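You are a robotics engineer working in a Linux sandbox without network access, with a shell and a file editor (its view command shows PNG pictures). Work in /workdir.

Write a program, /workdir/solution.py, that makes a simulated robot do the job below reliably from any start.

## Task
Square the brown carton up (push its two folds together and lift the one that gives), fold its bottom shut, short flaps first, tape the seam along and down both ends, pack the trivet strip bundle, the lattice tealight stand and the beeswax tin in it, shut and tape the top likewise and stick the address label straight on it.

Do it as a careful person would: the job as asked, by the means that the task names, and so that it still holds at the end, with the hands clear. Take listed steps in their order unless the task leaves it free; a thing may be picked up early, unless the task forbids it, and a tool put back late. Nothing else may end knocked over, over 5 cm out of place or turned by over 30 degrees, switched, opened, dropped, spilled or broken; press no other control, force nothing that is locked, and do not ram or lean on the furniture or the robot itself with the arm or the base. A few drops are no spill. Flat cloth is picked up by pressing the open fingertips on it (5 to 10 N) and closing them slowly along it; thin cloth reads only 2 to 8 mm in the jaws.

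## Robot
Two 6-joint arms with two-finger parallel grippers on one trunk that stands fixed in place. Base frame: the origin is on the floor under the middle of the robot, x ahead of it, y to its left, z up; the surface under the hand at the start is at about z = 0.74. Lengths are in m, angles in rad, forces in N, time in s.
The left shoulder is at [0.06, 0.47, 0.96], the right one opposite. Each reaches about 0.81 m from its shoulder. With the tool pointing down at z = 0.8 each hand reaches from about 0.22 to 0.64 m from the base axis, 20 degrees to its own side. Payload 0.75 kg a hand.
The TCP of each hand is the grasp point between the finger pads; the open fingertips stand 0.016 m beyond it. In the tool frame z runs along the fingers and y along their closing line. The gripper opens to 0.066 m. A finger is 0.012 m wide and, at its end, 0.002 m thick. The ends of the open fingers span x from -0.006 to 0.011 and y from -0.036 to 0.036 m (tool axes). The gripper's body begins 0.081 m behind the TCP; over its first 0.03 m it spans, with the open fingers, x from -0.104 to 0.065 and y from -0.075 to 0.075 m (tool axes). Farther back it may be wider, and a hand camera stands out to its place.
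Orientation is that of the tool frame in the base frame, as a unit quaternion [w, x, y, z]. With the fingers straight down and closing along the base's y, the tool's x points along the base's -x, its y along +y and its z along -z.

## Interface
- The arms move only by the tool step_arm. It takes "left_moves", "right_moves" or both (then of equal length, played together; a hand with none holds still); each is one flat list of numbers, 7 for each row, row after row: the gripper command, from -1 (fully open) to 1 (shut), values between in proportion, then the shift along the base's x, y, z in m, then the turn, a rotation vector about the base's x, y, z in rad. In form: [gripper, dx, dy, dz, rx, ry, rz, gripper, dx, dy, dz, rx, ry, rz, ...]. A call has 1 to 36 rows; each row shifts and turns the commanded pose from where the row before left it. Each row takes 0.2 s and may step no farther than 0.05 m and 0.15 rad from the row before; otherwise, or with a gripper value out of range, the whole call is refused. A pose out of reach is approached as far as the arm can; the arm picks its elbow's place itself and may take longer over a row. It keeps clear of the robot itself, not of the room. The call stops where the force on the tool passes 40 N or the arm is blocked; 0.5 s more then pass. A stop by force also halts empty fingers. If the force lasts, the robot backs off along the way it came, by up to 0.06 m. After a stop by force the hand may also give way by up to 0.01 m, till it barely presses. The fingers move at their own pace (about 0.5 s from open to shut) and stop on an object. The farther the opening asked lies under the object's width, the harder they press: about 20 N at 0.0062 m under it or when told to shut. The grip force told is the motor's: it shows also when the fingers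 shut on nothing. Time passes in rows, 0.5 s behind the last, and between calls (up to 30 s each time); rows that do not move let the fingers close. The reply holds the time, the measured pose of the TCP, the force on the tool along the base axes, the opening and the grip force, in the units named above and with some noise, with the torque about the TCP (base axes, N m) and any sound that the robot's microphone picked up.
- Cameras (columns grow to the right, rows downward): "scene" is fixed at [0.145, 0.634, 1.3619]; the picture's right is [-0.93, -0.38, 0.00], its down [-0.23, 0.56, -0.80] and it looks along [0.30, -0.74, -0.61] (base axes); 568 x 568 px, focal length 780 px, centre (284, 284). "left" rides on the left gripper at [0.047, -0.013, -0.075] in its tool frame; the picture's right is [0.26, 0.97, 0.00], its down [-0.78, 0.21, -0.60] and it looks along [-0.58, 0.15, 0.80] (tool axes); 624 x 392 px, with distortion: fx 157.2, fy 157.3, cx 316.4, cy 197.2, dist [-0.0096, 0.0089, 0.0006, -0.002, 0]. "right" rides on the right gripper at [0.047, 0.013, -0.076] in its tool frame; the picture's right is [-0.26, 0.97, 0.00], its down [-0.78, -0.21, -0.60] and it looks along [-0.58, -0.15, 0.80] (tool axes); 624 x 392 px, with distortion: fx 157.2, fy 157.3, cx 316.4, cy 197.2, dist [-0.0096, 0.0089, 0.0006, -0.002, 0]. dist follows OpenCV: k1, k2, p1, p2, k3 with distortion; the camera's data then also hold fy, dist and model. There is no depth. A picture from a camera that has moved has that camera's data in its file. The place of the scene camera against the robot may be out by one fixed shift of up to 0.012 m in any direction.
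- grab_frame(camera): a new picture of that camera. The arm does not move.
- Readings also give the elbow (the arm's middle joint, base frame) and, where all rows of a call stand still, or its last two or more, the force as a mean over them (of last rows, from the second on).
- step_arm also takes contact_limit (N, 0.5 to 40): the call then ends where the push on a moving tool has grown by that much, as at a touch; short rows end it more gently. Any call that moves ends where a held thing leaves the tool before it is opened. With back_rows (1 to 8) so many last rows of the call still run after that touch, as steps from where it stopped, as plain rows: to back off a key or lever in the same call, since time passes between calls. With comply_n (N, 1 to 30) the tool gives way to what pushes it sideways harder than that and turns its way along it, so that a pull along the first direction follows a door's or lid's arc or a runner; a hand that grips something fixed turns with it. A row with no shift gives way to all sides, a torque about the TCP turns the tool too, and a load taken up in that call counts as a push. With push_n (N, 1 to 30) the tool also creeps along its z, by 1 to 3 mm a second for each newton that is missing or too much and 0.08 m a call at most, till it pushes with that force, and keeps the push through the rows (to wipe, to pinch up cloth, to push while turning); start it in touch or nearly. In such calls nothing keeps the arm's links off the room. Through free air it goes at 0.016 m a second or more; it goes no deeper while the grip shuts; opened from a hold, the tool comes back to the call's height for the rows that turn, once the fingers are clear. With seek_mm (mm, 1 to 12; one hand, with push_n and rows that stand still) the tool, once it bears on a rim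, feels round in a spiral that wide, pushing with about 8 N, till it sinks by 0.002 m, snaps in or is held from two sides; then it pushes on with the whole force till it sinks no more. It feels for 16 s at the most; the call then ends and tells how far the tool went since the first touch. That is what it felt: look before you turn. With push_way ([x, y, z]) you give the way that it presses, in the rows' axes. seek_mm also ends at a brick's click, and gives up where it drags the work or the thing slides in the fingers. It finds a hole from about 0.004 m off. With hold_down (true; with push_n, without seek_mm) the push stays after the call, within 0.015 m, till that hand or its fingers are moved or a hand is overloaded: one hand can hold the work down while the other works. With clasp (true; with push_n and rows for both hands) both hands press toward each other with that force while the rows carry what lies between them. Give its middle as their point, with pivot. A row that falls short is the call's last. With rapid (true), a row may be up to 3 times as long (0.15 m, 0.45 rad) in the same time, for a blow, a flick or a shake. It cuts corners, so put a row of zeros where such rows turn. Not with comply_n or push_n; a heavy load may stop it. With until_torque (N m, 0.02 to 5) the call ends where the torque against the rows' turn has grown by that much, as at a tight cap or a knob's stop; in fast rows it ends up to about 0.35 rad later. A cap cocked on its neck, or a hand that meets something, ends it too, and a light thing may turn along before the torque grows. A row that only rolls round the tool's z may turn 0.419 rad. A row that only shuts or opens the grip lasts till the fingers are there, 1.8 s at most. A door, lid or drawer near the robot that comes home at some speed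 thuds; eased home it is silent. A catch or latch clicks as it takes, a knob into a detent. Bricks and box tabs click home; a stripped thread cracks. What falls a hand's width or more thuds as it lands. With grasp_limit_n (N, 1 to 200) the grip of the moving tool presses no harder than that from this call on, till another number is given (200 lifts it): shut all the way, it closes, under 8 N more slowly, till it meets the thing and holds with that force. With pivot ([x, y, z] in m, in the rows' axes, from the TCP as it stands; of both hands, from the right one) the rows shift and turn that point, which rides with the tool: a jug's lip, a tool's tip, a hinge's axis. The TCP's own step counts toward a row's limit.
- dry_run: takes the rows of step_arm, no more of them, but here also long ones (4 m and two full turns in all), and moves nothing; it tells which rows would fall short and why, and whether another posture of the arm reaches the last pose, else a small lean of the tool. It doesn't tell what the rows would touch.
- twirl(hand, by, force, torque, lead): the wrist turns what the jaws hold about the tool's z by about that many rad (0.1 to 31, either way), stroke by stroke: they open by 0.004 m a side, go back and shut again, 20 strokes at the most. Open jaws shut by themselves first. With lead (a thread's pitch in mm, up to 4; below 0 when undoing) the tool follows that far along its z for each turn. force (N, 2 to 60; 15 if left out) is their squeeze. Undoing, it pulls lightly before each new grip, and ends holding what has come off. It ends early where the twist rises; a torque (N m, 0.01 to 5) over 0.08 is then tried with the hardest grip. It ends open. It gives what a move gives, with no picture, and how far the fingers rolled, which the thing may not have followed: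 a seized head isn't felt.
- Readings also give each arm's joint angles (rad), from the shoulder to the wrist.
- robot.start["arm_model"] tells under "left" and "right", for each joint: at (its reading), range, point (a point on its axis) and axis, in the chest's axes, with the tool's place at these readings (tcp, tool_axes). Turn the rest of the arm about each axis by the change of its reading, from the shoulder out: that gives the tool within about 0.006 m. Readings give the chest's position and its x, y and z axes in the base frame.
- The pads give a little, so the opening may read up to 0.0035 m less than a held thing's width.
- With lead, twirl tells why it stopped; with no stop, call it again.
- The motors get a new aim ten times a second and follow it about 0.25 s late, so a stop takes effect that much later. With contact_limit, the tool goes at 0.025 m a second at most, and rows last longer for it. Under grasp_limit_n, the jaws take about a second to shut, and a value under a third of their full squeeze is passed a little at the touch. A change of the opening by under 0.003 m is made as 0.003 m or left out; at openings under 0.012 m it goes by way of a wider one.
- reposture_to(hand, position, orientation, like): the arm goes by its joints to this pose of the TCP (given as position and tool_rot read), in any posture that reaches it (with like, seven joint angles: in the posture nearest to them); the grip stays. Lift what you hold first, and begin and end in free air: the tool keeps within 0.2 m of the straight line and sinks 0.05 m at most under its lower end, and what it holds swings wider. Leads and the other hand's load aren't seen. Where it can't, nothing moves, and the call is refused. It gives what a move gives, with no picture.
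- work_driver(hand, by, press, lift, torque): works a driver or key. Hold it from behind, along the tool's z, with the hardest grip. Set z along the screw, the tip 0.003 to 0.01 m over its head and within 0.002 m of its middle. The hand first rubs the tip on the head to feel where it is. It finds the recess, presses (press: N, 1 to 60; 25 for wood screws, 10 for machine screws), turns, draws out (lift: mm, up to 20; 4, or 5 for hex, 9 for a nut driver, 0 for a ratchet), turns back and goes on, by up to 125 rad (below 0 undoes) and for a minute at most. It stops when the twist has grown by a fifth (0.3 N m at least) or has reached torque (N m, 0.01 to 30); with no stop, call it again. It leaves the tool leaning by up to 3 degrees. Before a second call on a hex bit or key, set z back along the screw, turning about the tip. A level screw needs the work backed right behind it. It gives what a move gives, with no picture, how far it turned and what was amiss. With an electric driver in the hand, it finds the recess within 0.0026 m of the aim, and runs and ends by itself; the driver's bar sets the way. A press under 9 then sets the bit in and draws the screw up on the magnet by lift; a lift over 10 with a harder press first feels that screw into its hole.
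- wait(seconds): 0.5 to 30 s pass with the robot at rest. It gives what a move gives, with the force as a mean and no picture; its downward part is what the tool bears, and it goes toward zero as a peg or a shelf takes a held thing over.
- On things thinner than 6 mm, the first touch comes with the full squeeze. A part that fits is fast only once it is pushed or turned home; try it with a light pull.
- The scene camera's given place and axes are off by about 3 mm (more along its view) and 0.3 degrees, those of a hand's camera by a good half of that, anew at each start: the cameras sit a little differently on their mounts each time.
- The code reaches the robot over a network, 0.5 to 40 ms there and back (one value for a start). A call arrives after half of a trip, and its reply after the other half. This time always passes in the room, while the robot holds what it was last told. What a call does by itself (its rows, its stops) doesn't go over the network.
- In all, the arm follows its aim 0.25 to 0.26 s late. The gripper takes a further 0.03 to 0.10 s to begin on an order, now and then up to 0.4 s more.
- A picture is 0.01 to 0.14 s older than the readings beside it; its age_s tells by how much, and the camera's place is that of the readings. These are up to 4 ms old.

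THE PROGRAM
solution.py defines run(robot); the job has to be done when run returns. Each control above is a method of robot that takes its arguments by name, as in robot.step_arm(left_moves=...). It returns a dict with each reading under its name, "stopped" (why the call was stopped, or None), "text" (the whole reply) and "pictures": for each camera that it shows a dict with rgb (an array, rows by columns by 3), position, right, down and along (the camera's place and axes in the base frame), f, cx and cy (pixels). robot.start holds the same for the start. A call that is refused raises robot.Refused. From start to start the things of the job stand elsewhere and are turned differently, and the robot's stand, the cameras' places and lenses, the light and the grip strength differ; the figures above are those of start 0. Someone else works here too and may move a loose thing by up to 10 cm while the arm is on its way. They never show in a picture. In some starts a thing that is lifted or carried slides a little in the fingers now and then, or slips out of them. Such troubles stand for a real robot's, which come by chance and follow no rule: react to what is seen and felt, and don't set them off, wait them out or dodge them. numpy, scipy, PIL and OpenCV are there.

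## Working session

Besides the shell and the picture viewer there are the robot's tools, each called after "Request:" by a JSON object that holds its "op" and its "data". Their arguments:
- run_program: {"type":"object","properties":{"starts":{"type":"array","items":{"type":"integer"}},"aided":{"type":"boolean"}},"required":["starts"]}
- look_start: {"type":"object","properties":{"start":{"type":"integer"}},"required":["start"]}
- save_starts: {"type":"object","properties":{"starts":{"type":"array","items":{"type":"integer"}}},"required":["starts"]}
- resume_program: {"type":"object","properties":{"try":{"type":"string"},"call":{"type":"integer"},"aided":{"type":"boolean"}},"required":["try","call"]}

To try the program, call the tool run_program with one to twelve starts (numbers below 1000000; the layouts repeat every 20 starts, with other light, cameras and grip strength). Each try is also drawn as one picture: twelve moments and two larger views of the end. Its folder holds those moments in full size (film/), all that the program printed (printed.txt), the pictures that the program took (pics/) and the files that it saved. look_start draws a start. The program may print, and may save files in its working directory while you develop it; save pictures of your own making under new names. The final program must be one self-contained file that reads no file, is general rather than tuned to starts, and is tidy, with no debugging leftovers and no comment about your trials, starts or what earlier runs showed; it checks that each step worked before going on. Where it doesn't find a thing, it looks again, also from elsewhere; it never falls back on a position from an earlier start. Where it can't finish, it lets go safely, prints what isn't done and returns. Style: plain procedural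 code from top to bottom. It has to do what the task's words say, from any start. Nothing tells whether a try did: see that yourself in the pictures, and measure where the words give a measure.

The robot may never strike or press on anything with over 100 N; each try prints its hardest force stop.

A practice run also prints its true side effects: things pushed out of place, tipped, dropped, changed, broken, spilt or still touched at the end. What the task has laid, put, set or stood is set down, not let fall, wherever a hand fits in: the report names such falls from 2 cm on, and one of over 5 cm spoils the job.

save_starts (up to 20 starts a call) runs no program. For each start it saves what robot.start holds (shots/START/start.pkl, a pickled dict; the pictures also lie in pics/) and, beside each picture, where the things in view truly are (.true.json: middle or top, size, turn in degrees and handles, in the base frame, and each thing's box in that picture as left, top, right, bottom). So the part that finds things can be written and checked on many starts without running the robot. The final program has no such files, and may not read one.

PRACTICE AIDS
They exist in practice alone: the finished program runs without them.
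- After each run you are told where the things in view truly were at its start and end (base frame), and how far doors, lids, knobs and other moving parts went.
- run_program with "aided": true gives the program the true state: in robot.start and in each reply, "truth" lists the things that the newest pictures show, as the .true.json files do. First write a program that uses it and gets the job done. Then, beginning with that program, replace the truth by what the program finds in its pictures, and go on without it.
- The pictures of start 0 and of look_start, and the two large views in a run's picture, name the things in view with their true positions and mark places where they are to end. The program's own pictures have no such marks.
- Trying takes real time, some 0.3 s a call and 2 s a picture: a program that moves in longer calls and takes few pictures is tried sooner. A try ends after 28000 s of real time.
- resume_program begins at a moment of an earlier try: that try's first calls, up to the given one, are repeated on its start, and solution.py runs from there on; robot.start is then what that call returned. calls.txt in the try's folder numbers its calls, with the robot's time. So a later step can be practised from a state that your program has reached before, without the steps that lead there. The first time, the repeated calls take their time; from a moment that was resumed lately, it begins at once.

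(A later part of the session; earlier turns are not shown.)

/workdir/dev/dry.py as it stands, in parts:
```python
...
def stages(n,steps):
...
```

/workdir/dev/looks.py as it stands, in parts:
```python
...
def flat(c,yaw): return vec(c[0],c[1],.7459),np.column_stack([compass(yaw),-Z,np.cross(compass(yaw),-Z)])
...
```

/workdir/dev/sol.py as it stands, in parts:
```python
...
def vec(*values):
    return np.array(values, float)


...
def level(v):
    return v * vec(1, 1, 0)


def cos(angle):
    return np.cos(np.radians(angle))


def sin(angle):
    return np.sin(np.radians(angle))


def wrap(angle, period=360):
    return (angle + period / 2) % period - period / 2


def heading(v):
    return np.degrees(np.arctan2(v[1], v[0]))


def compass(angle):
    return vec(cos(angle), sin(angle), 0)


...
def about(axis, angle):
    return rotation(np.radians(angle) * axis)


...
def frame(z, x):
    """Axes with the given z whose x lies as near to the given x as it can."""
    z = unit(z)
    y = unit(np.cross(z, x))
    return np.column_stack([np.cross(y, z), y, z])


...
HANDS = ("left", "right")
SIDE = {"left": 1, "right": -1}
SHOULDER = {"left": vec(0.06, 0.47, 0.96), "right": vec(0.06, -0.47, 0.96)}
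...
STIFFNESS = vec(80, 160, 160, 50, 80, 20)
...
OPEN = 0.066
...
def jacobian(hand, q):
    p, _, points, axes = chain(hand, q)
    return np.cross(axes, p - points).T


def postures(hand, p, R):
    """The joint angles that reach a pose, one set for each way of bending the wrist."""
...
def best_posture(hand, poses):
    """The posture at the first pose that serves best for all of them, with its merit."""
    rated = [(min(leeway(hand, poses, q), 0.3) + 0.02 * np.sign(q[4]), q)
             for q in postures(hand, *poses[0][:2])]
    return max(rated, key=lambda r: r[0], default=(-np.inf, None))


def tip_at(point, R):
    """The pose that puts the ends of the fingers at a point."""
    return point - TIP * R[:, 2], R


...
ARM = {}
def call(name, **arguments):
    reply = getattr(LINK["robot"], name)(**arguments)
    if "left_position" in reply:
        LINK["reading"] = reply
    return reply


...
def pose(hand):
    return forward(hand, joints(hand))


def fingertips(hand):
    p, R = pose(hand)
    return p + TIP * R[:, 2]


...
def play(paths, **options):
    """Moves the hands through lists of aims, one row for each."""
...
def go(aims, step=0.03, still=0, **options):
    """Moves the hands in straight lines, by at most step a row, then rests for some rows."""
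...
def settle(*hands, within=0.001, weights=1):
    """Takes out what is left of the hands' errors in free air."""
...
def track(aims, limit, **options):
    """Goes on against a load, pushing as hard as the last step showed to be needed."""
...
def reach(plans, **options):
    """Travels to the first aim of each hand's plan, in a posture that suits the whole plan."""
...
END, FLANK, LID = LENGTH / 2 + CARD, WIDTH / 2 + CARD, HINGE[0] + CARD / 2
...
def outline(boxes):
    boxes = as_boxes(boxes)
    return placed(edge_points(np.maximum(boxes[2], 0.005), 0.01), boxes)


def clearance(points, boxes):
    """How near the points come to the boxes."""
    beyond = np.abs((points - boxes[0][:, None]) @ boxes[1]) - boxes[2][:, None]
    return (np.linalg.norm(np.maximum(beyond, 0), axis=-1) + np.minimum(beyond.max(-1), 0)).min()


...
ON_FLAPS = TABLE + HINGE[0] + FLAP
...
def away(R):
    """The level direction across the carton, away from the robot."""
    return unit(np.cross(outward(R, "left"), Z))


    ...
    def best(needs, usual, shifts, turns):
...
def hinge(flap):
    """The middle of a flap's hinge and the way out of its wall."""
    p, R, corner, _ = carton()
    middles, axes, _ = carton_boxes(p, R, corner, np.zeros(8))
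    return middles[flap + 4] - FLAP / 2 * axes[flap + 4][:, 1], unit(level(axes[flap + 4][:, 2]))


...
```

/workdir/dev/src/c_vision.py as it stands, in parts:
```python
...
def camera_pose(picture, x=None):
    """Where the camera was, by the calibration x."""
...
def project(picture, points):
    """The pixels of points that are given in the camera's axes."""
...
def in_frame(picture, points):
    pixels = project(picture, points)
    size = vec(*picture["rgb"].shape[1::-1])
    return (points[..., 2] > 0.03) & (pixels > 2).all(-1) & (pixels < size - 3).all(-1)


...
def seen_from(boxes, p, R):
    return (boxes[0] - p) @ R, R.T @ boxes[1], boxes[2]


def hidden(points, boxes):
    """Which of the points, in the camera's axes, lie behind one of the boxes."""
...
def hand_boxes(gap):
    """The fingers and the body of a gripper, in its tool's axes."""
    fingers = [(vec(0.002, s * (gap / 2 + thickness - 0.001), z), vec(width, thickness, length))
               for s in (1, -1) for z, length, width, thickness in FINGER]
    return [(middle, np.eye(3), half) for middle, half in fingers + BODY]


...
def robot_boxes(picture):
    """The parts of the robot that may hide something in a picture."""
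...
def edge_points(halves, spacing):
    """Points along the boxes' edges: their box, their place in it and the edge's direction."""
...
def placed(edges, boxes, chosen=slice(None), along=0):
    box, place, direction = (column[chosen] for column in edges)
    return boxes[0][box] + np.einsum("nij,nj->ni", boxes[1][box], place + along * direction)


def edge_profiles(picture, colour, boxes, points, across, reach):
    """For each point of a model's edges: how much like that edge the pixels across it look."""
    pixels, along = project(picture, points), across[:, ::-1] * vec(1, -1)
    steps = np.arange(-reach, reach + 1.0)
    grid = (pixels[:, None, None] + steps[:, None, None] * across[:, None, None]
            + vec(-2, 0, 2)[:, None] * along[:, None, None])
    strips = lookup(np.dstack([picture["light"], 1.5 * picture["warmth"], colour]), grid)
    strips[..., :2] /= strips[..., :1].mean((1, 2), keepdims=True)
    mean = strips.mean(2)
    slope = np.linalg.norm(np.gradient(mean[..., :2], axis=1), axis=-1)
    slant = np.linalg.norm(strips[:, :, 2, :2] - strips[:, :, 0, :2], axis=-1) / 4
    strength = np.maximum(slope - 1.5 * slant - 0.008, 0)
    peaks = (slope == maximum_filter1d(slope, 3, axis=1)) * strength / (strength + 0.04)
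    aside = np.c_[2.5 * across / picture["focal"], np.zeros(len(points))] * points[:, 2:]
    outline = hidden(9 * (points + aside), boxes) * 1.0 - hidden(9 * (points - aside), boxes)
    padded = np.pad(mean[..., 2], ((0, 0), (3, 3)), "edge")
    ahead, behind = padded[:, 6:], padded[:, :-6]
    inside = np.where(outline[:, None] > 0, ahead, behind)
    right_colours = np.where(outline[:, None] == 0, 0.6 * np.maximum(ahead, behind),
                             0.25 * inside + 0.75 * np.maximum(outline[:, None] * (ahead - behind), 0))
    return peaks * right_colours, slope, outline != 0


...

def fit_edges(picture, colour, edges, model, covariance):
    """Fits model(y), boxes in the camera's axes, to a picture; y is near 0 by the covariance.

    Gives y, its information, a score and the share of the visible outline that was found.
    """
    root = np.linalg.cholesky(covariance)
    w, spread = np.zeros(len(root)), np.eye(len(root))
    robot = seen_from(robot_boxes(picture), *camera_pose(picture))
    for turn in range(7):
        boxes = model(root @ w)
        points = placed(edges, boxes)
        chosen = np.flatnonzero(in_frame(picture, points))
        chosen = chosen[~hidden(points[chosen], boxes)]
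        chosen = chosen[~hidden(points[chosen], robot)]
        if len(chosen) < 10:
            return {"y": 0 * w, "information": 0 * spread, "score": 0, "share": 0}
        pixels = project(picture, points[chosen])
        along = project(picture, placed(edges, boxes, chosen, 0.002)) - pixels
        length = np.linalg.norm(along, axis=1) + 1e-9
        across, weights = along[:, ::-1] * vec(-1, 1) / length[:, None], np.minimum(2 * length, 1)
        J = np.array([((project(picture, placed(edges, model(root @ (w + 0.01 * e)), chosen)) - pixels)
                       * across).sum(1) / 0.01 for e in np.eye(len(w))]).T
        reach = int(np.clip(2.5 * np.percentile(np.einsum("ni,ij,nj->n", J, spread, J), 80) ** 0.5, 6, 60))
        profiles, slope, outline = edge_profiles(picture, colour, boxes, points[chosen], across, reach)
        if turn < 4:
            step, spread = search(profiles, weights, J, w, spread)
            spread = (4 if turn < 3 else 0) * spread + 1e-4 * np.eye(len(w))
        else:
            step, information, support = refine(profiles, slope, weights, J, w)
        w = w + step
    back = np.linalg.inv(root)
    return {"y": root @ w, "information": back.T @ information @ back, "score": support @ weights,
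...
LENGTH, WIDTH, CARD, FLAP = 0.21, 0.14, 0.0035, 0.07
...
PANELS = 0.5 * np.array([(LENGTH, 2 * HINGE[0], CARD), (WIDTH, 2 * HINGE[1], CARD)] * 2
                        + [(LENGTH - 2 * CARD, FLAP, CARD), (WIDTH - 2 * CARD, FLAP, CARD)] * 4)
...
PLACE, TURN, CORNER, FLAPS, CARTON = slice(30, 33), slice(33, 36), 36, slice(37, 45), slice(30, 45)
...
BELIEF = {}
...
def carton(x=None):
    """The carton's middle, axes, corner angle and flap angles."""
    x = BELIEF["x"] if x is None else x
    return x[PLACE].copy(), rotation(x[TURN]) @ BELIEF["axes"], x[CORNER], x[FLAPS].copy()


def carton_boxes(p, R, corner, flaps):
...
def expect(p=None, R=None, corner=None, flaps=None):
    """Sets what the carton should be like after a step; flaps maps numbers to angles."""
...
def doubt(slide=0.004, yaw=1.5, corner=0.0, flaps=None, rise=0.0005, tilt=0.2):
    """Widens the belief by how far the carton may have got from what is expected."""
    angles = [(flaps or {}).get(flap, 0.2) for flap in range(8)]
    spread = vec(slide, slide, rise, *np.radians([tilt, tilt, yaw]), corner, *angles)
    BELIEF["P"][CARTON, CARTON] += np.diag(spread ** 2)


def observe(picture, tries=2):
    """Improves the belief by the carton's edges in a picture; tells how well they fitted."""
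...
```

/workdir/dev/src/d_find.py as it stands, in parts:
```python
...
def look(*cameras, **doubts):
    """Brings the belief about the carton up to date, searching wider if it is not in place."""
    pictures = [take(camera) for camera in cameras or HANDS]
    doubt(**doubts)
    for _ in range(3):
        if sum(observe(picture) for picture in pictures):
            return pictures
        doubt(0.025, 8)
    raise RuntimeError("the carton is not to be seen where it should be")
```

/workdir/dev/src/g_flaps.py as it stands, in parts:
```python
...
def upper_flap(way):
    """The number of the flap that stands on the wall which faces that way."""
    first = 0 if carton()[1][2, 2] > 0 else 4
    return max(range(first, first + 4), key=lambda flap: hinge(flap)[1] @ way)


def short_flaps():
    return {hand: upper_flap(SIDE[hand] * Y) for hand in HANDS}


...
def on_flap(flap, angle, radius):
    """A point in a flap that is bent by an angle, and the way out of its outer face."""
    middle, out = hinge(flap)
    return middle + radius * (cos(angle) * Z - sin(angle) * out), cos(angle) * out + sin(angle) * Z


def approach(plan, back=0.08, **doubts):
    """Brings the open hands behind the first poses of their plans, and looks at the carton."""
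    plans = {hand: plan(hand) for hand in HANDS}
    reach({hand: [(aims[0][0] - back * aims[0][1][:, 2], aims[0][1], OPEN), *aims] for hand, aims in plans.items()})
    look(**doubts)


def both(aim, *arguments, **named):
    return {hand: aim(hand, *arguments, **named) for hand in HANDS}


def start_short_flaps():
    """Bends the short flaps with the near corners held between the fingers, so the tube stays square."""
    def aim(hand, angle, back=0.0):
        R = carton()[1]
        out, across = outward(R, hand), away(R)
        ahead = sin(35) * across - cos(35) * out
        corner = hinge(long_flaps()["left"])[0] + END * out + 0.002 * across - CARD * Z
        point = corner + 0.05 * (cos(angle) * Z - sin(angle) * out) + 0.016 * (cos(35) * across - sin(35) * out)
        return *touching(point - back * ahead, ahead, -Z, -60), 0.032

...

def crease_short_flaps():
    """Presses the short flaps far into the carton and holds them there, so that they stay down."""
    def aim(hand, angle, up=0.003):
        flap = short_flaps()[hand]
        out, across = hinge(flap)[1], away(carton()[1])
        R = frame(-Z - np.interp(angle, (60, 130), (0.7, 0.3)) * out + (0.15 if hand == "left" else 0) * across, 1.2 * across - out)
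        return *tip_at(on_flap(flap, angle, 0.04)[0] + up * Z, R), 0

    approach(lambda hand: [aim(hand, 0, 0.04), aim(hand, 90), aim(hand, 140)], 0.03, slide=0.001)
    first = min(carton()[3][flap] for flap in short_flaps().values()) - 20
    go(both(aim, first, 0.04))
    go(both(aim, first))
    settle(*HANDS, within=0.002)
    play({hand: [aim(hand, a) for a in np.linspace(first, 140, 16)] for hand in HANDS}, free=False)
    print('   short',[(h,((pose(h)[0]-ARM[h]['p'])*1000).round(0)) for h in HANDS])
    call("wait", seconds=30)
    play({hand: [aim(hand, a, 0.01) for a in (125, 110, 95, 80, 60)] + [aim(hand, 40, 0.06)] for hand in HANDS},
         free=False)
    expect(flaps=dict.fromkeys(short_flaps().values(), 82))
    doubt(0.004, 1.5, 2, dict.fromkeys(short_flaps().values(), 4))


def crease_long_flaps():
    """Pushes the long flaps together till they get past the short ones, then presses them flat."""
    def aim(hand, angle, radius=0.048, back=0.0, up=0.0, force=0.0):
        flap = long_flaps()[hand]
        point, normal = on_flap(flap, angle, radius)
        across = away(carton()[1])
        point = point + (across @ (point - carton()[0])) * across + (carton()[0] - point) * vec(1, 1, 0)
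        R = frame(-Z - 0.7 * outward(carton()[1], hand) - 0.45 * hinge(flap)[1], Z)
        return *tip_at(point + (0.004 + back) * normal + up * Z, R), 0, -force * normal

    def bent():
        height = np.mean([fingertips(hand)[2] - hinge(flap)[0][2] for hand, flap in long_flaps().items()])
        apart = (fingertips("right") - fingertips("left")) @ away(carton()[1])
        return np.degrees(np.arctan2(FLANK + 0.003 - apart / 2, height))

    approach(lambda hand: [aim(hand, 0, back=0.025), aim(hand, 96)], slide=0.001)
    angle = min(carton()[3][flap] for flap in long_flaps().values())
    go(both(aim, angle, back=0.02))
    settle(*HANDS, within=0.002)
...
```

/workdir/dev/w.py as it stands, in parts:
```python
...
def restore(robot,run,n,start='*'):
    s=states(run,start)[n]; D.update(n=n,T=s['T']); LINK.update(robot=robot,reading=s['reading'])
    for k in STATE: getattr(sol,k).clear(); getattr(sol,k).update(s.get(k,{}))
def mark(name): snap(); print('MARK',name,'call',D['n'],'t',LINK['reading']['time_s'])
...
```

```bash
cd /workdir; python3 - <<'E'
f='/workdir/dev/src/c_vision.py'; s=open(f).read()
a=s.index('def fit_edges')
s=s[:a]+'''def in_sight(picture, edges, boxes, robot):
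    """The edge points that can be seen: their numbers and places, the way across them and their weights."""
    points = placed(edges, boxes)
    chosen = np.flatnonzero(in_frame(picture, points))
    chosen = chosen[~hidden(points[chosen], boxes)]
    chosen = chosen[~hidden(points[chosen], robot)]
    along = project(picture, placed(edges, boxes, chosen, 0.002)) - project(picture, points[chosen])
    length = np.linalg.norm(along, axis=1) + 1e-9
    return chosen, points[chosen], along[:, ::-1] * vec(-1, 1) / length[:, None], np.minimum(2 * length, 1)


'''+s[a:]
old=s[s.index("        points = placed(edges, boxes)\n        chosen = np.flatnonzero(in_frame(picture, points))",s.index('def fit_edges')):s.index("        J = np.array([((project")]
s=s.replace(old,'''        chosen, points, across, weights = in_sight(picture, edges, boxes, robot)
        if len(chosen) < 10:
            return {"y": 0 * w, "information": 0 * spread, "score": 0, "share": 0}
        pixels = project(picture, points)
''').replace("boxes, points[chosen], across, reach)","boxes, points, across, reach)")
s=s.replace('''    robot = seen_from(robot_boxes(picture), *camera_pose(picture))
    for turn''','''    robot = seen_from(robot_boxes(picture), *camera_pose(picture))
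    for turn''')
s=s.rstrip()+'''


def upper_flaps():
    """The numbers of the flaps on top, the long ones first; none while the carton lies."""
    up = carton()[1][2, 2]
    return [flap + 4 * (up < 0) for flap in (0, 2, 1, 3) if abs(up) > 0.8]


def flap_angle(flap, pictures):
    """The angle at which the edges of a flap fit the pictures best."""
    p, R, corner, flaps = carton()
    box, place, direction = edge_points(PANELS[flap + 4][None], 0.005)
    edges = [column[place[:, 1] > 0.01 - FLAP / 2] for column in (box + flap + 4, place, direction)]
    angles = np.r_[flaps[flap], -60:111:2]
    merits = 6.0 * np.exp(-((angles - flaps[flap]) / 15) ** 2)
    for picture in pictures:
        eye = camera_pose(picture)
        robot = seen_from(robot_boxes(picture), *eye)
        for k, angle in enumerate(angles):
            flaps[flap] = angle
            boxes = seen_from(carton_boxes(p, R, corner, flaps), *eye)
            chosen, points, across, weights = in_sight(picture, edges, boxes, robot)
            if len(chosen):
                profiles = edge_profiles(picture, picture["card"], boxes, points, across, 4)[0]
                merits[k] += ((profiles * np.exp(-np.arange(-4, 5) ** 2 / 5)).max(1) - 0.07) @ weights
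    return angles[merits.argmax()]


'''
open(f,'w').write(s)
f='/workdir/dev/src/d_find.py'; s=open(f).read()
s=s.replace('''        if sum(observe(picture) for picture in pictures):
            return pictures
''','''        before = BELIEF["x"].copy(), BELIEF["P"].copy()
        if sum(observe(picture) for picture in pictures):
            for flap in upper_flaps():
                before[0][FLAPS][flap] = BELIEF["x"][FLAPS][flap] = flap_angle(flap, pictures)
            BELIEF.update(x=np.r_[before[0][:CARTON.start], BELIEF["x"][CARTON]], P=before[1])
            if sum(observe(picture) for picture in pictures):
                return pictures
''').replace("before[0][FLAPS][flap] = BELIEF","BELIEF")
open(f,'w').write(s)
f='/workdir/dev/src/g_flaps.py'; s=open(f).read()
s=s.replace('''    first = 0 if carton()[1][2, 2] > 0 else 4
    return max(range(first, first + 4), key''','''    return max(upper_flaps(), key''')
s=s.replace('''    def aim(hand, angle, up=0.003):
        flap = short_flaps()[hand]''','''    def aim(hand, angle, up=0.003, force=0.0):
        flap = short_flaps()[hand]
        point, normal = on_flap(flap, angle, 0.042)''').replace("return *tip_at(on_flap(flap, angle, 0.04)[0] + up * Z, R), 0","return *tip_at(point + up * Z, R), 0, -force * normal")
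s=s.replace('''    play({hand: [aim(hand, a) for a in np.linspace(first, 140, 16)] for hand in HANDS}, free=False)
    print('   short',[(h,((pose(h)[0]-ARM[h]['p'])*1000).round(0)) for h in HANDS])
''','''    play({hand: [aim(hand, a, force=np.interp(a, (first + 15, 100), (0, 4.5))) for a in np.linspace(first, 138, 16)]
          for hand in HANDS}, free=False)
    for _ in range(3):
        print('   short',[(ARM[h]['push'].round(1),((pose(h)[0]-ARM[h]['p'])*1000).round(0)) for h in HANDS])
        track(both(aim, 138), 8)
    print('   short',[(ARM[h]['push'].round(1),((pose(h)[0]-ARM[h]['p'])*1000).round(0)) for h in HANDS])
''')
s=s.replace("[aim(hand, a, 0.01) for a in (125, 110, 95, 80, 60)]","[aim(hand, a, 0.006, (a - 80) / 18) for a in (125, 110, 95, 80)]")
open(f,'w').write(s)
E
dev/build; cat > solution.py <<'E'
import sys; sys.path.insert(0,'/workdir/dev')
from w import *
@guard
def run(robot):
    restore(robot,68,113)
    crease_short_flaps(); mark('short')
    crease_long_flaps(); mark('long')
    go({h:(ARM[h]['p']-0.06*ARM[h]['R'][:,2],None,OPEN) for h in HANDS}); look()
E
cat > dev/p <<'E'
#!/bin/bash
# print the last run's printed.txt
for d in /workdir/runs/$(ls /workdir/runs | tail -1 | cut -c1-3)_*; do basename $d; grep -v '^[ .]*$' $d/printed.txt | sed 's/array//g; s/np.float64//g; s/np.int64//g; s/[(),]//g; s/\. / /g; s/\.\]/]/g; s/  */ /g; s/\[ /[/g' | cut -c1-${1:-200}; done
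E
```

```text
(no output)
```

Request:
{"op": "resume_program", "data": {"try": "068_start35", "call": 113, "aided": true}}

```text
start 35: the program ran to its end; ended at 292 s after 36 calls; force stops 0; side effects: order carton back bottom is still touched; order carton front bottom is still touched; picture: runs/069_start35/film.png
truly, at the start (base frame, m): brown carton middle [0.34, -0.105, 0.742], turned -87.0 degrees; trivet strip bundle middle [0.396, 0.238, 0.749], turned 41.0 degrees; brown carton inside top [0.295, -0.108, 0.813], turned -87.0 degrees; lattice tealight stand middle [0.342, 0.079, 0.76], turned 33.0 degrees; beeswax tin middle [0.599, 0.096, 0.75], turned 4.0 degrees; address label middle [0.54, 0.242, 0.815], turned -106.0 degrees; brown carton left wall middle [0.338, -0.07, 0.748], turned to 2.0 degrees (shut 90.0, open 0.0); brown carton left top flap middle [0.42, -0.066, 0.748], turned to 0.0 degrees (shut 90.0, open 0.0); brown carton left bottom flap middle [0.255, -0.074, 0.748], turned to 0.0 degrees (shut 90.0, open 0.0); brown carton front top flap middle [0.426, -0.101, 0.742], turned to 0.0 degrees (shut 90.0, open 0.0); brown carton front bottom flap middle [0.253, -0.11, 0.742], turned to 0.0 degrees (shut 90.0, open 0.0); brown carton back wall middle [0.347, -0.245, 0.751], turned to 178.0 degrees (shut 90.0, open 0.0); brown carton back top flap middle [0.433, -0.241, 0.751], turned to 0.0 degrees (shut 90.0, open 0.0); brown carton back bottom flap middle [0.261, -0.249, 0.751], turned to 0.0 degrees (shut 90.0, open 0.0); brown carton right wall middle [0.349, -0.28, 0.744], turned to 2.0 degrees (shut 90.0, open 0.0); brown carton right top flap middle [0.431, -0.276, 0.744], turned to -0.0 degrees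 (shut 90.0, open 0.0)
truly, at the end (base frame, m): brown carton middle [0.247, -0.175, 0.861], turned -88.0 degrees; trivet strip bundle middle [0.396, 0.238, 0.749], turned 41.0 degrees; brown carton inside top [0.319, -0.173, 0.906], turned -88.0 degrees; lattice tealight stand middle [0.377, 0.127, 0.76], turned 1.0 degrees; beeswax tin middle [0.599, 0.096, 0.75], turned 4.0 degrees; brown carton back bottom flap middle [0.382, -0.17, 0.947], turned to 14.1 degrees (shut 90.0, open 0.0); brown carton front bottom flap middle [0.253, -0.175, 0.947], turned to 10.1 degrees (shut 90.0, open 0.0); brown carton back wall middle [0.39, -0.17, 0.861], turned to 90.0 degrees (shut 90.0, open 0.0); brown carton right bottom flap middle [0.321, -0.244, 0.914], turned to 81.3 degrees (shut 90.0, open 0.0); brown carton left bottom flap middle [0.316, -0.101, 0.916], turned to 78.2 degrees (shut 90.0, open 0.0); brown carton right wall middle [0.322, -0.279, 0.861], turned to 90.0 degrees (shut 90.0, open 0.0); brown carton left wall middle [0.315, -0.066, 0.861], turned to 90.0 degrees (shut 90.0, open 0.0); brown carton back top flap middle [0.39, -0.17, 0.775], turned to 0.3 degrees (shut 90.0, open 0.0); brown carton front top flap middle [0.247, -0.175, 0.775], turned to 1.0 degrees (shut 90.0, open 0.0); brown carton right top flap middle [0.322, -0.279, 0.779], turned to -0.0 degrees (shut 90.0, open 0.0); brown carton left top flap middle [0.315, -0.066, 0.779], turned to 0.0 degrees (shut 90.0, open 0.0)
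truly, parts that move: brown carton left wall turns from 90 (shut) to 0 (open) degrees: 2 at the start, 2 to 90 on the way, 90 at the end; brown carton left top flap turns from 90 (shut) to 0 (open) degrees: 0 at the start, 0 to 0 on the way, 0 at the end; brown carton left bottom flap turns from 90 (shut) to 0 (open) degrees: 0 at the start, 0 to 127.3 on the way, 78.2 at the end; brown carton front top flap turns from 90 (shut) to 0 (open) degrees: 0 at the start, 0 to 1 on the way, 1 at the end; brown carton front bottom flap turns from 90 (shut) to 0 (open) degrees: 0 at the start, -1.6 to 16.5 on the way, 10.1 at the end; brown carton back wall turns from 90 (shut) to 0 (open) degrees: 178 at the start, 90 to 178 on the way, 90 at the end; brown carton back top flap turns from 90 (shut) to 0 (open) degrees: 0 at the start, 0 to 2.2 on the way, 0.3 at the end; brown carton back bottom flap turns from 90 (shut) to 0 (open) degrees: 0 at the start, 0 to 18.3 on the way, 14.1 at the end
```

```bash
cd /workdir; dev/p
```

```text
069_start35
approach n=117 0.324 -0.172 0.862 yaw -90 c 88 f 0 1 -0 -0 -2 44 0 41 | err -1 -0 1 a 0.3 c -0
 short [[0.1 3.3 -3 ] [-0 -0 9] [-0.1 -3.3 -3 ] [-1 2 3]]
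 short [[1.9 -0.2 -6.4] [1 -0 9] [1.5 -3.3 -5.6] [-0 2 2]]
 short [[2.3 -2.2 -7.4] [1 -0 9] [2.1 -3.4 -6.9] [0 2 2]]
 short [[2.2 -3.1 -7 ] [1 -0 9] [2.1 -3.2 -7 ] [0 2 2]]
MARK short call 127 t 262.1
approach n=130 0.325 -0.172 0.861 yaw -90 c 88 f 1 1 1 -0 -3 82 -0 77 | err -1 1 -1 a 0.3 c 0
 long 0 -3 -3 [[-0.4 0.5 0.4] [-3 -0 1] [0.7 0.5 0.3] [-1 -2 1]]
 long 1 5 1 [[0.5 -0.6 0.1] [-7 -1 0] [2.5 2.4 -0.7] [1 -2 0]]
 long 2 11 4 [[2.1 -2.6 -0.4] [-9 -3 -0] [2.5 3.3 -1.1] [3 -2 1]]
 long 3 14 7 [[3.4 -2.5 -0.4] [-11 -3 0] [1.6 3.8 -1.5] [3 -2 1]]
 long 4 17 10 [[4.9 -2 -0.4] [-11 -3 0] [0.6 3.9 -1.6] [2 -1 0]]
 long 5 20 13 [[6.5 -2.1 -0.6] [-11 -5 0] [-0.5 3.7 -1.6] [2 -2 1]]
 long 6 23 13 [[7.3 0.9 -0.2] [-13 -5 1] [-1 4.2 -2 ] [4 -2 1]]
 long 7 23 13 [[8.5 3 -0.2] [-13 -6 1] [-2.7 4.2 -2.4] [3 -2 1]]
 long 8 23 14 [[8.6 5.1 -0.1] [-14 -5 2] [-3.7 4.5 -2.9] [3 -2 1]]
 long 9 24 15 [[8.8 5.8 -0.2] [-13 -5 1] [-5 4.7 -3.3] [2 -2 1]]
 long 10 25 15 [[9.2 6 -0.3] [-14 -5 2] [-5.7 5.2 -4 ] [3 -1 2]]
 long 11 25 17 [[10 5.6 -0.6] [-13 -4 2] [-6.7 5.5 -4.7] [2 -1 1]]
 long 12 27 17 [[10.9 4.8 -1.1] [-14 -4 2] [-7.2 5.8 -5.1] [2 -1 1]]
 long 13 27 18 [[11.9 3.4 -1.6] [-14 -5 2] [-7.7 6.1 -5.8] [2 -1 2]]
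 STOP 149 step_arm stopped in row 3 left hand: the arm was blocked; the commanded pose is now the measured one []
ABORT RuntimeError'a move was cut short stopped in row 3 left hand: the arm was blocked; the commanded pose is now the measured one' ['run' 7 'crease_long_flaps' 1405 'track' 339 'go' 300 'play' 290 '
```

```bash
cd /workdir
cat > /tmp/c1.py <<'E'
import sys; sys.path.insert(0,'/workdir/dev')
from w import *
restore(None,69,124); expect(flaps={5:135,7:127}); B=carton_boxes(*carton())
print(carton()[0],short_flaps())
for h in HANDS:
    p,R=pose(h); print(h,fingertips(h).round(3),R[:,2].round(2),R[:,1].round(2))
    for i,b in enumerate(hand_boxes(0)):
        P=outline([b])@R.T+p; c=[clearance(P,[col[k:k+1] for col in B]) for k in range(12)]; k=np.argsort(c)[:2]
        if c[k[0]]<0.008: print('  part',i,[(int(j),round(c[j]*1000,1)) for j in k])
for h in HANDS:
    s=SIDE[h]; R=frame(-Z-s*Y,Z); q=best_posture(h,[tip_at(vec(0.32,-0.17+s*0.06,0.955),R)])[1]; J=jacobian(h,q); print(h,q.round(2),(J/STIFFNESS@J.T*1000).round(2))
E
python3 /tmp/c1.py | sed 's/np.float64//g'
```

```text
[ 0.3245 -0.172   0.8622] {'left': np.int64(7), 'right': np.int64(5)}
left [ 0.325 -0.094  0.89 ] [ 0.13 -0.31 -0.94] [-0.64 -0.75  0.16]
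  part 0 [(11, (-1.2)), (3, (15.1))]
  part 3 [(11, (-0.1)), (3, (11.2))]
  part 4 [(11, (0.4)), (3, (3.0))]
  part 6 [(8, (3.3)), (10, (47.4))]
right [ 0.325 -0.249  0.883] [ 0.02  0.29 -0.96] [ 0.61 -0.76 -0.22]
  part 0 [(9, (0.2)), (1, (12.8))]
  part 1 [(9, (-1.3)), (1, (0.1))]
  part 3 [(9, (-1.5)), (1, (16.5))]
  part 4 [(9, (6.4)), (1, (9.7))]
  part 7 [(10, (0.2)), (9, (61.0))]
left [-1.02  0.56  1.26 -0.6   0.71 -2.25] [[ 4.56  1.66  0.33]
 [ 1.66  1.26 -0.65]
 [ 0.33 -0.65  3.67]]
right [ 0.32 -0.13  2.26  0.95  0.97  1.35] [[ 1.66 -0.57  0.53]
 [-0.57  1.17  0.45]
 [ 0.53  0.45  1.47]]
```

```bash
cd /workdir; cat > /tmp/c2.py <<'E'
import sys; sys.path.insert(0,'/workdir/dev')
from w import *
restore(None,69,124); expect(vec(0.32,-0.17,ON_FLAPS),frame(-Z,Y),90,{**dict.fromkeys(range(8),0),5:135,7:135}); B=carton_boxes(*carton())
HB=outline(hand_boxes(0)[6:])
for h in HANDS:
    f=short_flaps()[h]; out=hinge(f)[1]; res=[]
    for az,lo,la,sh in itertools.product(range(0,360,10),(0.2,0.3),(-0.15,0,0.15),(-0.03,-0.02,-0.01,0,0.01,0.02,0.03)):
        R=frame(-Z-lo*out+la*X,compass(az)); p,R=tip_at(on_flap(f,138,0.038)[0]+sh*X,R); P=HB@R.T+p
        qs=postures(h,p,R)
        if not qs: continue
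        mid=((P-carton()[0])@out).min()
        res.append((round(min(clearance(P,B),mid)*1000,1),az,lo,la,sh,round(np.linalg.norm(p-0.2*R[:,2]-SHOULDER[h]),3),qs[0][3:].round(1)))
    res.sort(key=lambda r:-r[0]); print(h,*res[:9],sep='\n')
E
python3 /tmp/c2.py | sed 's/np.float64//g; s/array//'
```

```text
left
((24.3), 0, 0.3, 0, -0.02, (0.566), ([-0.1,  1.2,  2.1]))
((24.3), 180, 0.3, 0, 0.02, (0.584), ([-0.1,  1.3, -1. ]))
((23.9), 0, 0.2, 0, -0.02, (0.584), ([-0.1,  1.3,  2. ]))
((21.7), 190, 0.3, 0.15, 0.03, (0.574), ([-0. ,  1.1, -1.3]))
((21.7), 350, 0.3, -0.15, -0.03, (0.575), ([-0.3,  1.3,  2.3]))
((21.0), 20, 0.3, 0.15, -0.01, (0.557), ([0. , 1.1, 1.6]))
((21.0), 160, 0.3, -0.15, 0.01, (0.594), ([-0.3,  1.4, -0.7]))
((20.9), 40, 0.3, -0.15, -0.03, (0.575), ([-0.3,  1.3,  1.4]))
((20.9), 140, 0.3, 0.15, 0.03, (0.574), ([-0. ,  1.1, -0.4]))
right
((24.3), 0, 0.3, 0, -0.02, (0.313), ([ 0.3,  0.8, -2.8]))
((24.3), 180, 0.3, 0, 0.02, (0.345), ([0.3, 0.8, 0.3]))
((23.9), 0, 0.2, 0, -0.02, (0.325), ([ 0.2,  0.9, -2.6]))
((23.9), 180, 0.2, 0, 0.02, (0.356), ([0.2, 0.9, 0.4]))
((21.7), 10, 0.3, -0.15, -0.03, (0.329), ([ 0.4,  1. , -3. ]))
((21.7), 170, 0.3, 0.15, 0.03, (0.328), ([0.3, 0.7, 0.5]))
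((21.0), 200, 0.3, -0.15, 0.01, (0.361), ([ 0.4,  1. , -0.1]))
((21.0), 340, 0.3, 0.15, -0.01, (0.297), ([ 0.2,  0.7, -2.3]))
((20.9), 220, 0.3, 0.15, 0.03, (0.328), ([ 0.3,  0.7, -0.3]))
```

```bash
cd /workdir; python3 - <<'E'
f='/workdir/dev/src/g_flaps.py'; s=open(f).read()
a=s.index('def crease_short_flaps')
s=s[:a]+'''def crease_short_flaps():
    """Presses the short flaps far into the carton and holds them there, so that they stay down."""
    def aim(hand, angle, up=0.003, force=0.0):
        flap = short_flaps()[hand]
        point, normal = on_flap(flap, angle, 0.042)
        side = SIDE[hand] * away(carton()[1])
        R = frame(-Z - np.interp(angle, (60, 130), (0.7, 0.3)) * hinge(flap)[1], side)
        return *tip_at(point - 0.012 * side + up * Z, R), 0, -force * normal

    approach(lambda hand: [aim(hand, 0, 0.04), aim(hand, 90), aim(hand, 140)], 0.03, slide=0.001)
    first = min(carton()[3][flap] for flap in short_flaps().values()) - 20
    go(both(aim, first, 0.04))
    go(both(aim, first))
    settle(*HANDS, within=0.002)
    play({hand: [aim(hand, a, force=np.interp(a, (first + 15, 100), (0, 5))) for a in np.linspace(first, 138, 16)]
          for hand in HANDS}, free=False)
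    print('   short',[(ARM[h]['push'].round(1),((pose(h)[0]-ARM[h]['p'])*1000).round(0)) for h in HANDS])
    go(both(aim, 138, -0.001, 7))
    print('   short',[(ARM[h]['push'].round(1),((pose(h)[0]-ARM[h]['p'])*1000).round(0)) for h in HANDS])
    call("wait", seconds=30)
    play({hand: [aim(hand, a, 0.006, (a - 80) / 18) for a in (125, 110, 95, 80)] + [aim(hand, 40, 0.06)]
          for hand in HANDS}, free=False)
    expect(flaps=dict.fromkeys(short_flaps().values(), 82))
    doubt(0.004, 1.5, 2, dict.fromkeys(short_flaps().values(), 4))


def turn_carton():
    """Turns the standing carton a quarter clockwise, by a fingertip on each of two opposite walls."""
    def aim(hand, t, back=0.0, up=0.0):
        p, R, _, _ = carton()
        half, aside = (FLANK, 0.07) if abs(R[1, 0]) > 0.7 else (END, 0.045)
        facing = 90 * SIDE[hand] + (1 - t) * wrap(heading(hinge(upper_flap(-X))[1]) - 90)
        point = p + t * level(SITE["spot"] - p) + (half + 0.004 + back) * compass(facing) + aside * compass(facing - 90)
        tool = frame(-cos(35) * Z - sin(35) * compass(facing - 30 + 45 * t), Z)
        return *tip_at(point + (0.034 + up) * Z, tool), 0

    approach(lambda hand: [aim(hand, 0, 0.02, 0.03)] + [aim(hand, t) for t in np.linspace(0, 1, 8)], slide=0.001)
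    go(both(aim, 0, 0.018))
    settle(*HANDS, within=0.002)
    play({hand: [aim(hand, 0, 0.009)] + [aim(hand, t) for t in np.linspace(0, 1, 24)] + [aim(hand, 1, 0.012)]
          for hand in HANDS}, free=False)
    go(both(aim, 1, 0.05, 0.07))
    p, R, _, _ = carton()
    expect(SITE["spot"] + p[2] * Z, about(Z, wrap(90 - heading(hinge(upper_flap(-X))[1]))) @ R)
    doubt(0.008, 4, 1)


def crease_long_flaps():
    """Pushes the long flaps, which now face the arms, past the short ones and presses them flat."""
    def aim(hand, angle, back=0.0, up=0.0, force=0.0):
        flap = upper_flap(SIDE[hand] * Y)
        point, normal = on_flap(flap, angle, np.interp(angle, (0, 45, 70), (0.045, 0.052, 0.044)))
        R = frame(-Z - hinge(flap)[1], Z)
        return point + (0.002 + back) * normal + up * Z - R @ vec(0.004, 0, TIP), R, OPEN, -force * normal

    def bent():
        flap = upper_flap(Y)
        height = np.mean([fingertips(hand)[2] for hand in HANDS]) - hinge(flap)[0][2]
        apart = (fingertips("left") - fingertips("right")) @ hinge(flap)[1]
        return np.degrees(np.arctan2(FLANK + 0.003 - apart / 2, height))

    approach(lambda hand: [aim(hand, 0, 0.025), aim(hand, 96)], slide=0.001)
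    first = min(carton()[3][upper_flaps()[:2]])
    go(both(aim, first, 0.018))
    settle(*HANDS, within=0.002)
    for angle in np.linspace(first, 45, 9):
        go(both(aim, angle, force=np.interp(angle, (first, first + 15), (0, 5))), step=0.005, free=False)
        print('   long',round(angle),round(bent()),[((pose(h)[0]-ARM[h]['p'])*1000).round(0) for h in HANDS])
    for force in range(7, 20, 2):
        if bent() > 35:
            break
        go(both(aim, 45, force=force), still=2)
        print('   force',force,round(bent()),[((pose(h)[0]-ARM[h]['p'])*1000).round(0) for h in HANDS])
    for angle in (55,70,85,96):
        go(both(aim, angle, force=5), step=0.01)
        print('   long',angle,round(bent()),[((pose(h)[0]-ARM[h]['p'])*1000).round(0) for h in HANDS])
    call("wait", seconds=20)
    play({hand: [aim(hand, a, up=0.008) for a in (85, 70, 55, 40)] + [aim(hand, 30, 0.02, 0.04)] for hand in HANDS}, free=False)
    expect(flaps=dict(zip(upper_flaps(), (52, 52, 86, 86))))
    doubt(0.008, 3, 2, dict.fromkeys(upper_flaps(), 4))


'''
open(f,'w').write(s)
E
dev/build; cat > /tmp/d3.py <<'E'
import sys; sys.path.insert(0,'/workdir/dev')
from dry import *
def put(up): SITE['spot']=vec(0.32,-0.17,0); expect(vec(0.32,-0.17,ON_BOTTOM if up>0 else ON_FLAPS),frame(up*Z,Y),90,dict.fromkeys(range(8),0))
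A=[('s',crease_short_flaps),('t',turn_carton),('l',crease_long_flaps),('t',turn_carton)]
stages(15,[('p',lambda:put(-1)),('v',start_short_flaps)]+A+[('p',lambda:put(1))]+A)
E
python3 /tmp/d3.py | tr '|' '\n'
```

```text
15 
v room 85r lim 0.52 r 0.54 hh 21 body 19 
s room 100l lim 0.36 r 0.58 hh 61 body 17 t FAIL the left hand cannot work at [ 0.17 -0.07  1.  ] [('approach', 1329), ('reach', 386)] (0s)
```

```bash
cd /workdir; sed -i 's/compass(facing - 30 + 45 \* t), Z)/compass(facing - 30 + 45 * t), -Z)/' dev/src/g_flaps.py; dev/build; python3 /tmp/d3.py | tr '|' '\n'
```

```text
15 
v room 85r lim 0.52 r 0.54 hh 21 body 19 
s room 100l lim 0.36 r 0.58 hh 61 body 17 
t room 59l lim 0.17 r 0.56 hh 135 body 2 
l room 100l lim 0.48 r 0.54 hh 44 body 10 t FAIL the right hand cannot work at [ 0.5  -0.24  1.  ] [('approach', 1329), ('reach', 386)] (1s)
```

```bash
cd /workdir; cat > /tmp/c3.py <<'E'
import sys; sys.path.insert(0,'/workdir/dev')
from w import *
for h in HANDS:
  for cam in (1,-1):
    for half,aside in ((FLANK,0.07),(END,0.045)):
        o=[]
        for t in (0,0.5,1):
            facing=90*SIDE[h]+(1-t)*90; point=vec(0.32,-0.17,0.895)+half*compass(facing)+aside*compass(facing-90); R=frame(-cos(35)*Z-sin(35)*compass(facing-30+45*t),cam*Z)
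            o.append(postures(h,*tip_at(point,R))[0][3:].round(1))
        print(h,cam,*o)
E
python3 /tmp/c3.py
```

```text
left 1 [0.6 0.9 2. ] [0.3 0.6 2.7] [-0.3  0.8 -2.7]
left 1 [0.6 1.  1.9] [0.4 0.6 2.5] [-0.3  0.6 -2.6]
left -1 [ 0.6  0.9 -1.2] [ 0.3  0.6 -0.4] [-0.3  0.8  0.5]
left -1 [ 0.6  1.  -1.2] [ 0.4  0.6 -0.6] [-0.3  0.6  0.5]
right 1 [0.5 1.6 0.8] [0.6 1.3 0.9] [0.8 0.9 1.2]
right 1 [0.5 1.7 0.9] [0.6 1.3 0.9] [0.7 1.  1.1]
right -1 [ 0.5  1.6 -2.4] [ 0.6  1.3 -2.2] [ 0.8  0.9 -1.9]
right -1 [ 0.5  1.7 -2.3] [ 0.6  1.3 -2.2] [ 0.7  1.  -2. ]
```

```bash
cd /workdir; python3 - <<'E'
f='/workdir/dev/src/g_flaps.py'; s=open(f).read()
a=s.index('def approach'); b=s.index('def both')
s=s[:a]+'''def approach(plan, back=0.08, **doubts):
    """Brings the open hands behind the first poses of their plans, and looks at the carton."""
    plans = {}
    for hand in HANDS:
        aims = plan(hand)
        p, R = aims[0][:2]
        far = next((far for far in np.arange(back, 0, -0.01) if postures(hand, p - (far + 0.01) * R[:, 2], R)), 0)
        plans[hand] = [(p - far * R[:, 2], R, OPEN), *aims]
    reach(plans)
    look(**doubts)


'''+s[b:]
s=s.replace("compass(facing - 30 + 45 * t), -Z)","compass(facing - 30 + 45 * t), -SIDE[hand] * Z)").replace("go(both(aim, 1, 0.05, 0.07))","go(both(aim, 1, 0.045, 0.06))")
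open(f,'w').write(s)
E
dev/build; python3 /tmp/d3.py | tr '|' '\n'; cat > solution.py <<'E'
import sys; sys.path.insert(0,'/workdir/dev')
from w import *
@guard
def run(robot):
    restore(robot,68,113)
    crease_short_flaps(); mark('short')
    turn_carton(); mark('turned')
    crease_long_flaps(); mark('long')
    turn_carton(); mark('turned')
    go({h:(None,None,OPEN) for h in HANDS}); look()
E
```

```text
15 
v room 85r lim 0.52 r 0.54 hh 21 body 19 
s room 100l lim 0.36 r 0.58 hh 61 body 17 
t room 59l lim 0.17 r 0.56 hh 152 body 2 
l room 100l lim 0.48 r 0.54 hh 44 body 10 
t room 53l lim 0.10 r 0.59 hh 150 body 58 
s room 84l lim 0.30 r 0.56 hh 62 body -2 
t room 5l lim 0.36 r 0.54 hh 123 body 2 
l room 72l lim 0.38 r 0.53 hh 44 body 10 
t room -11l lim 0.22 r 0.58 hh 132 body 58 (2s)
```

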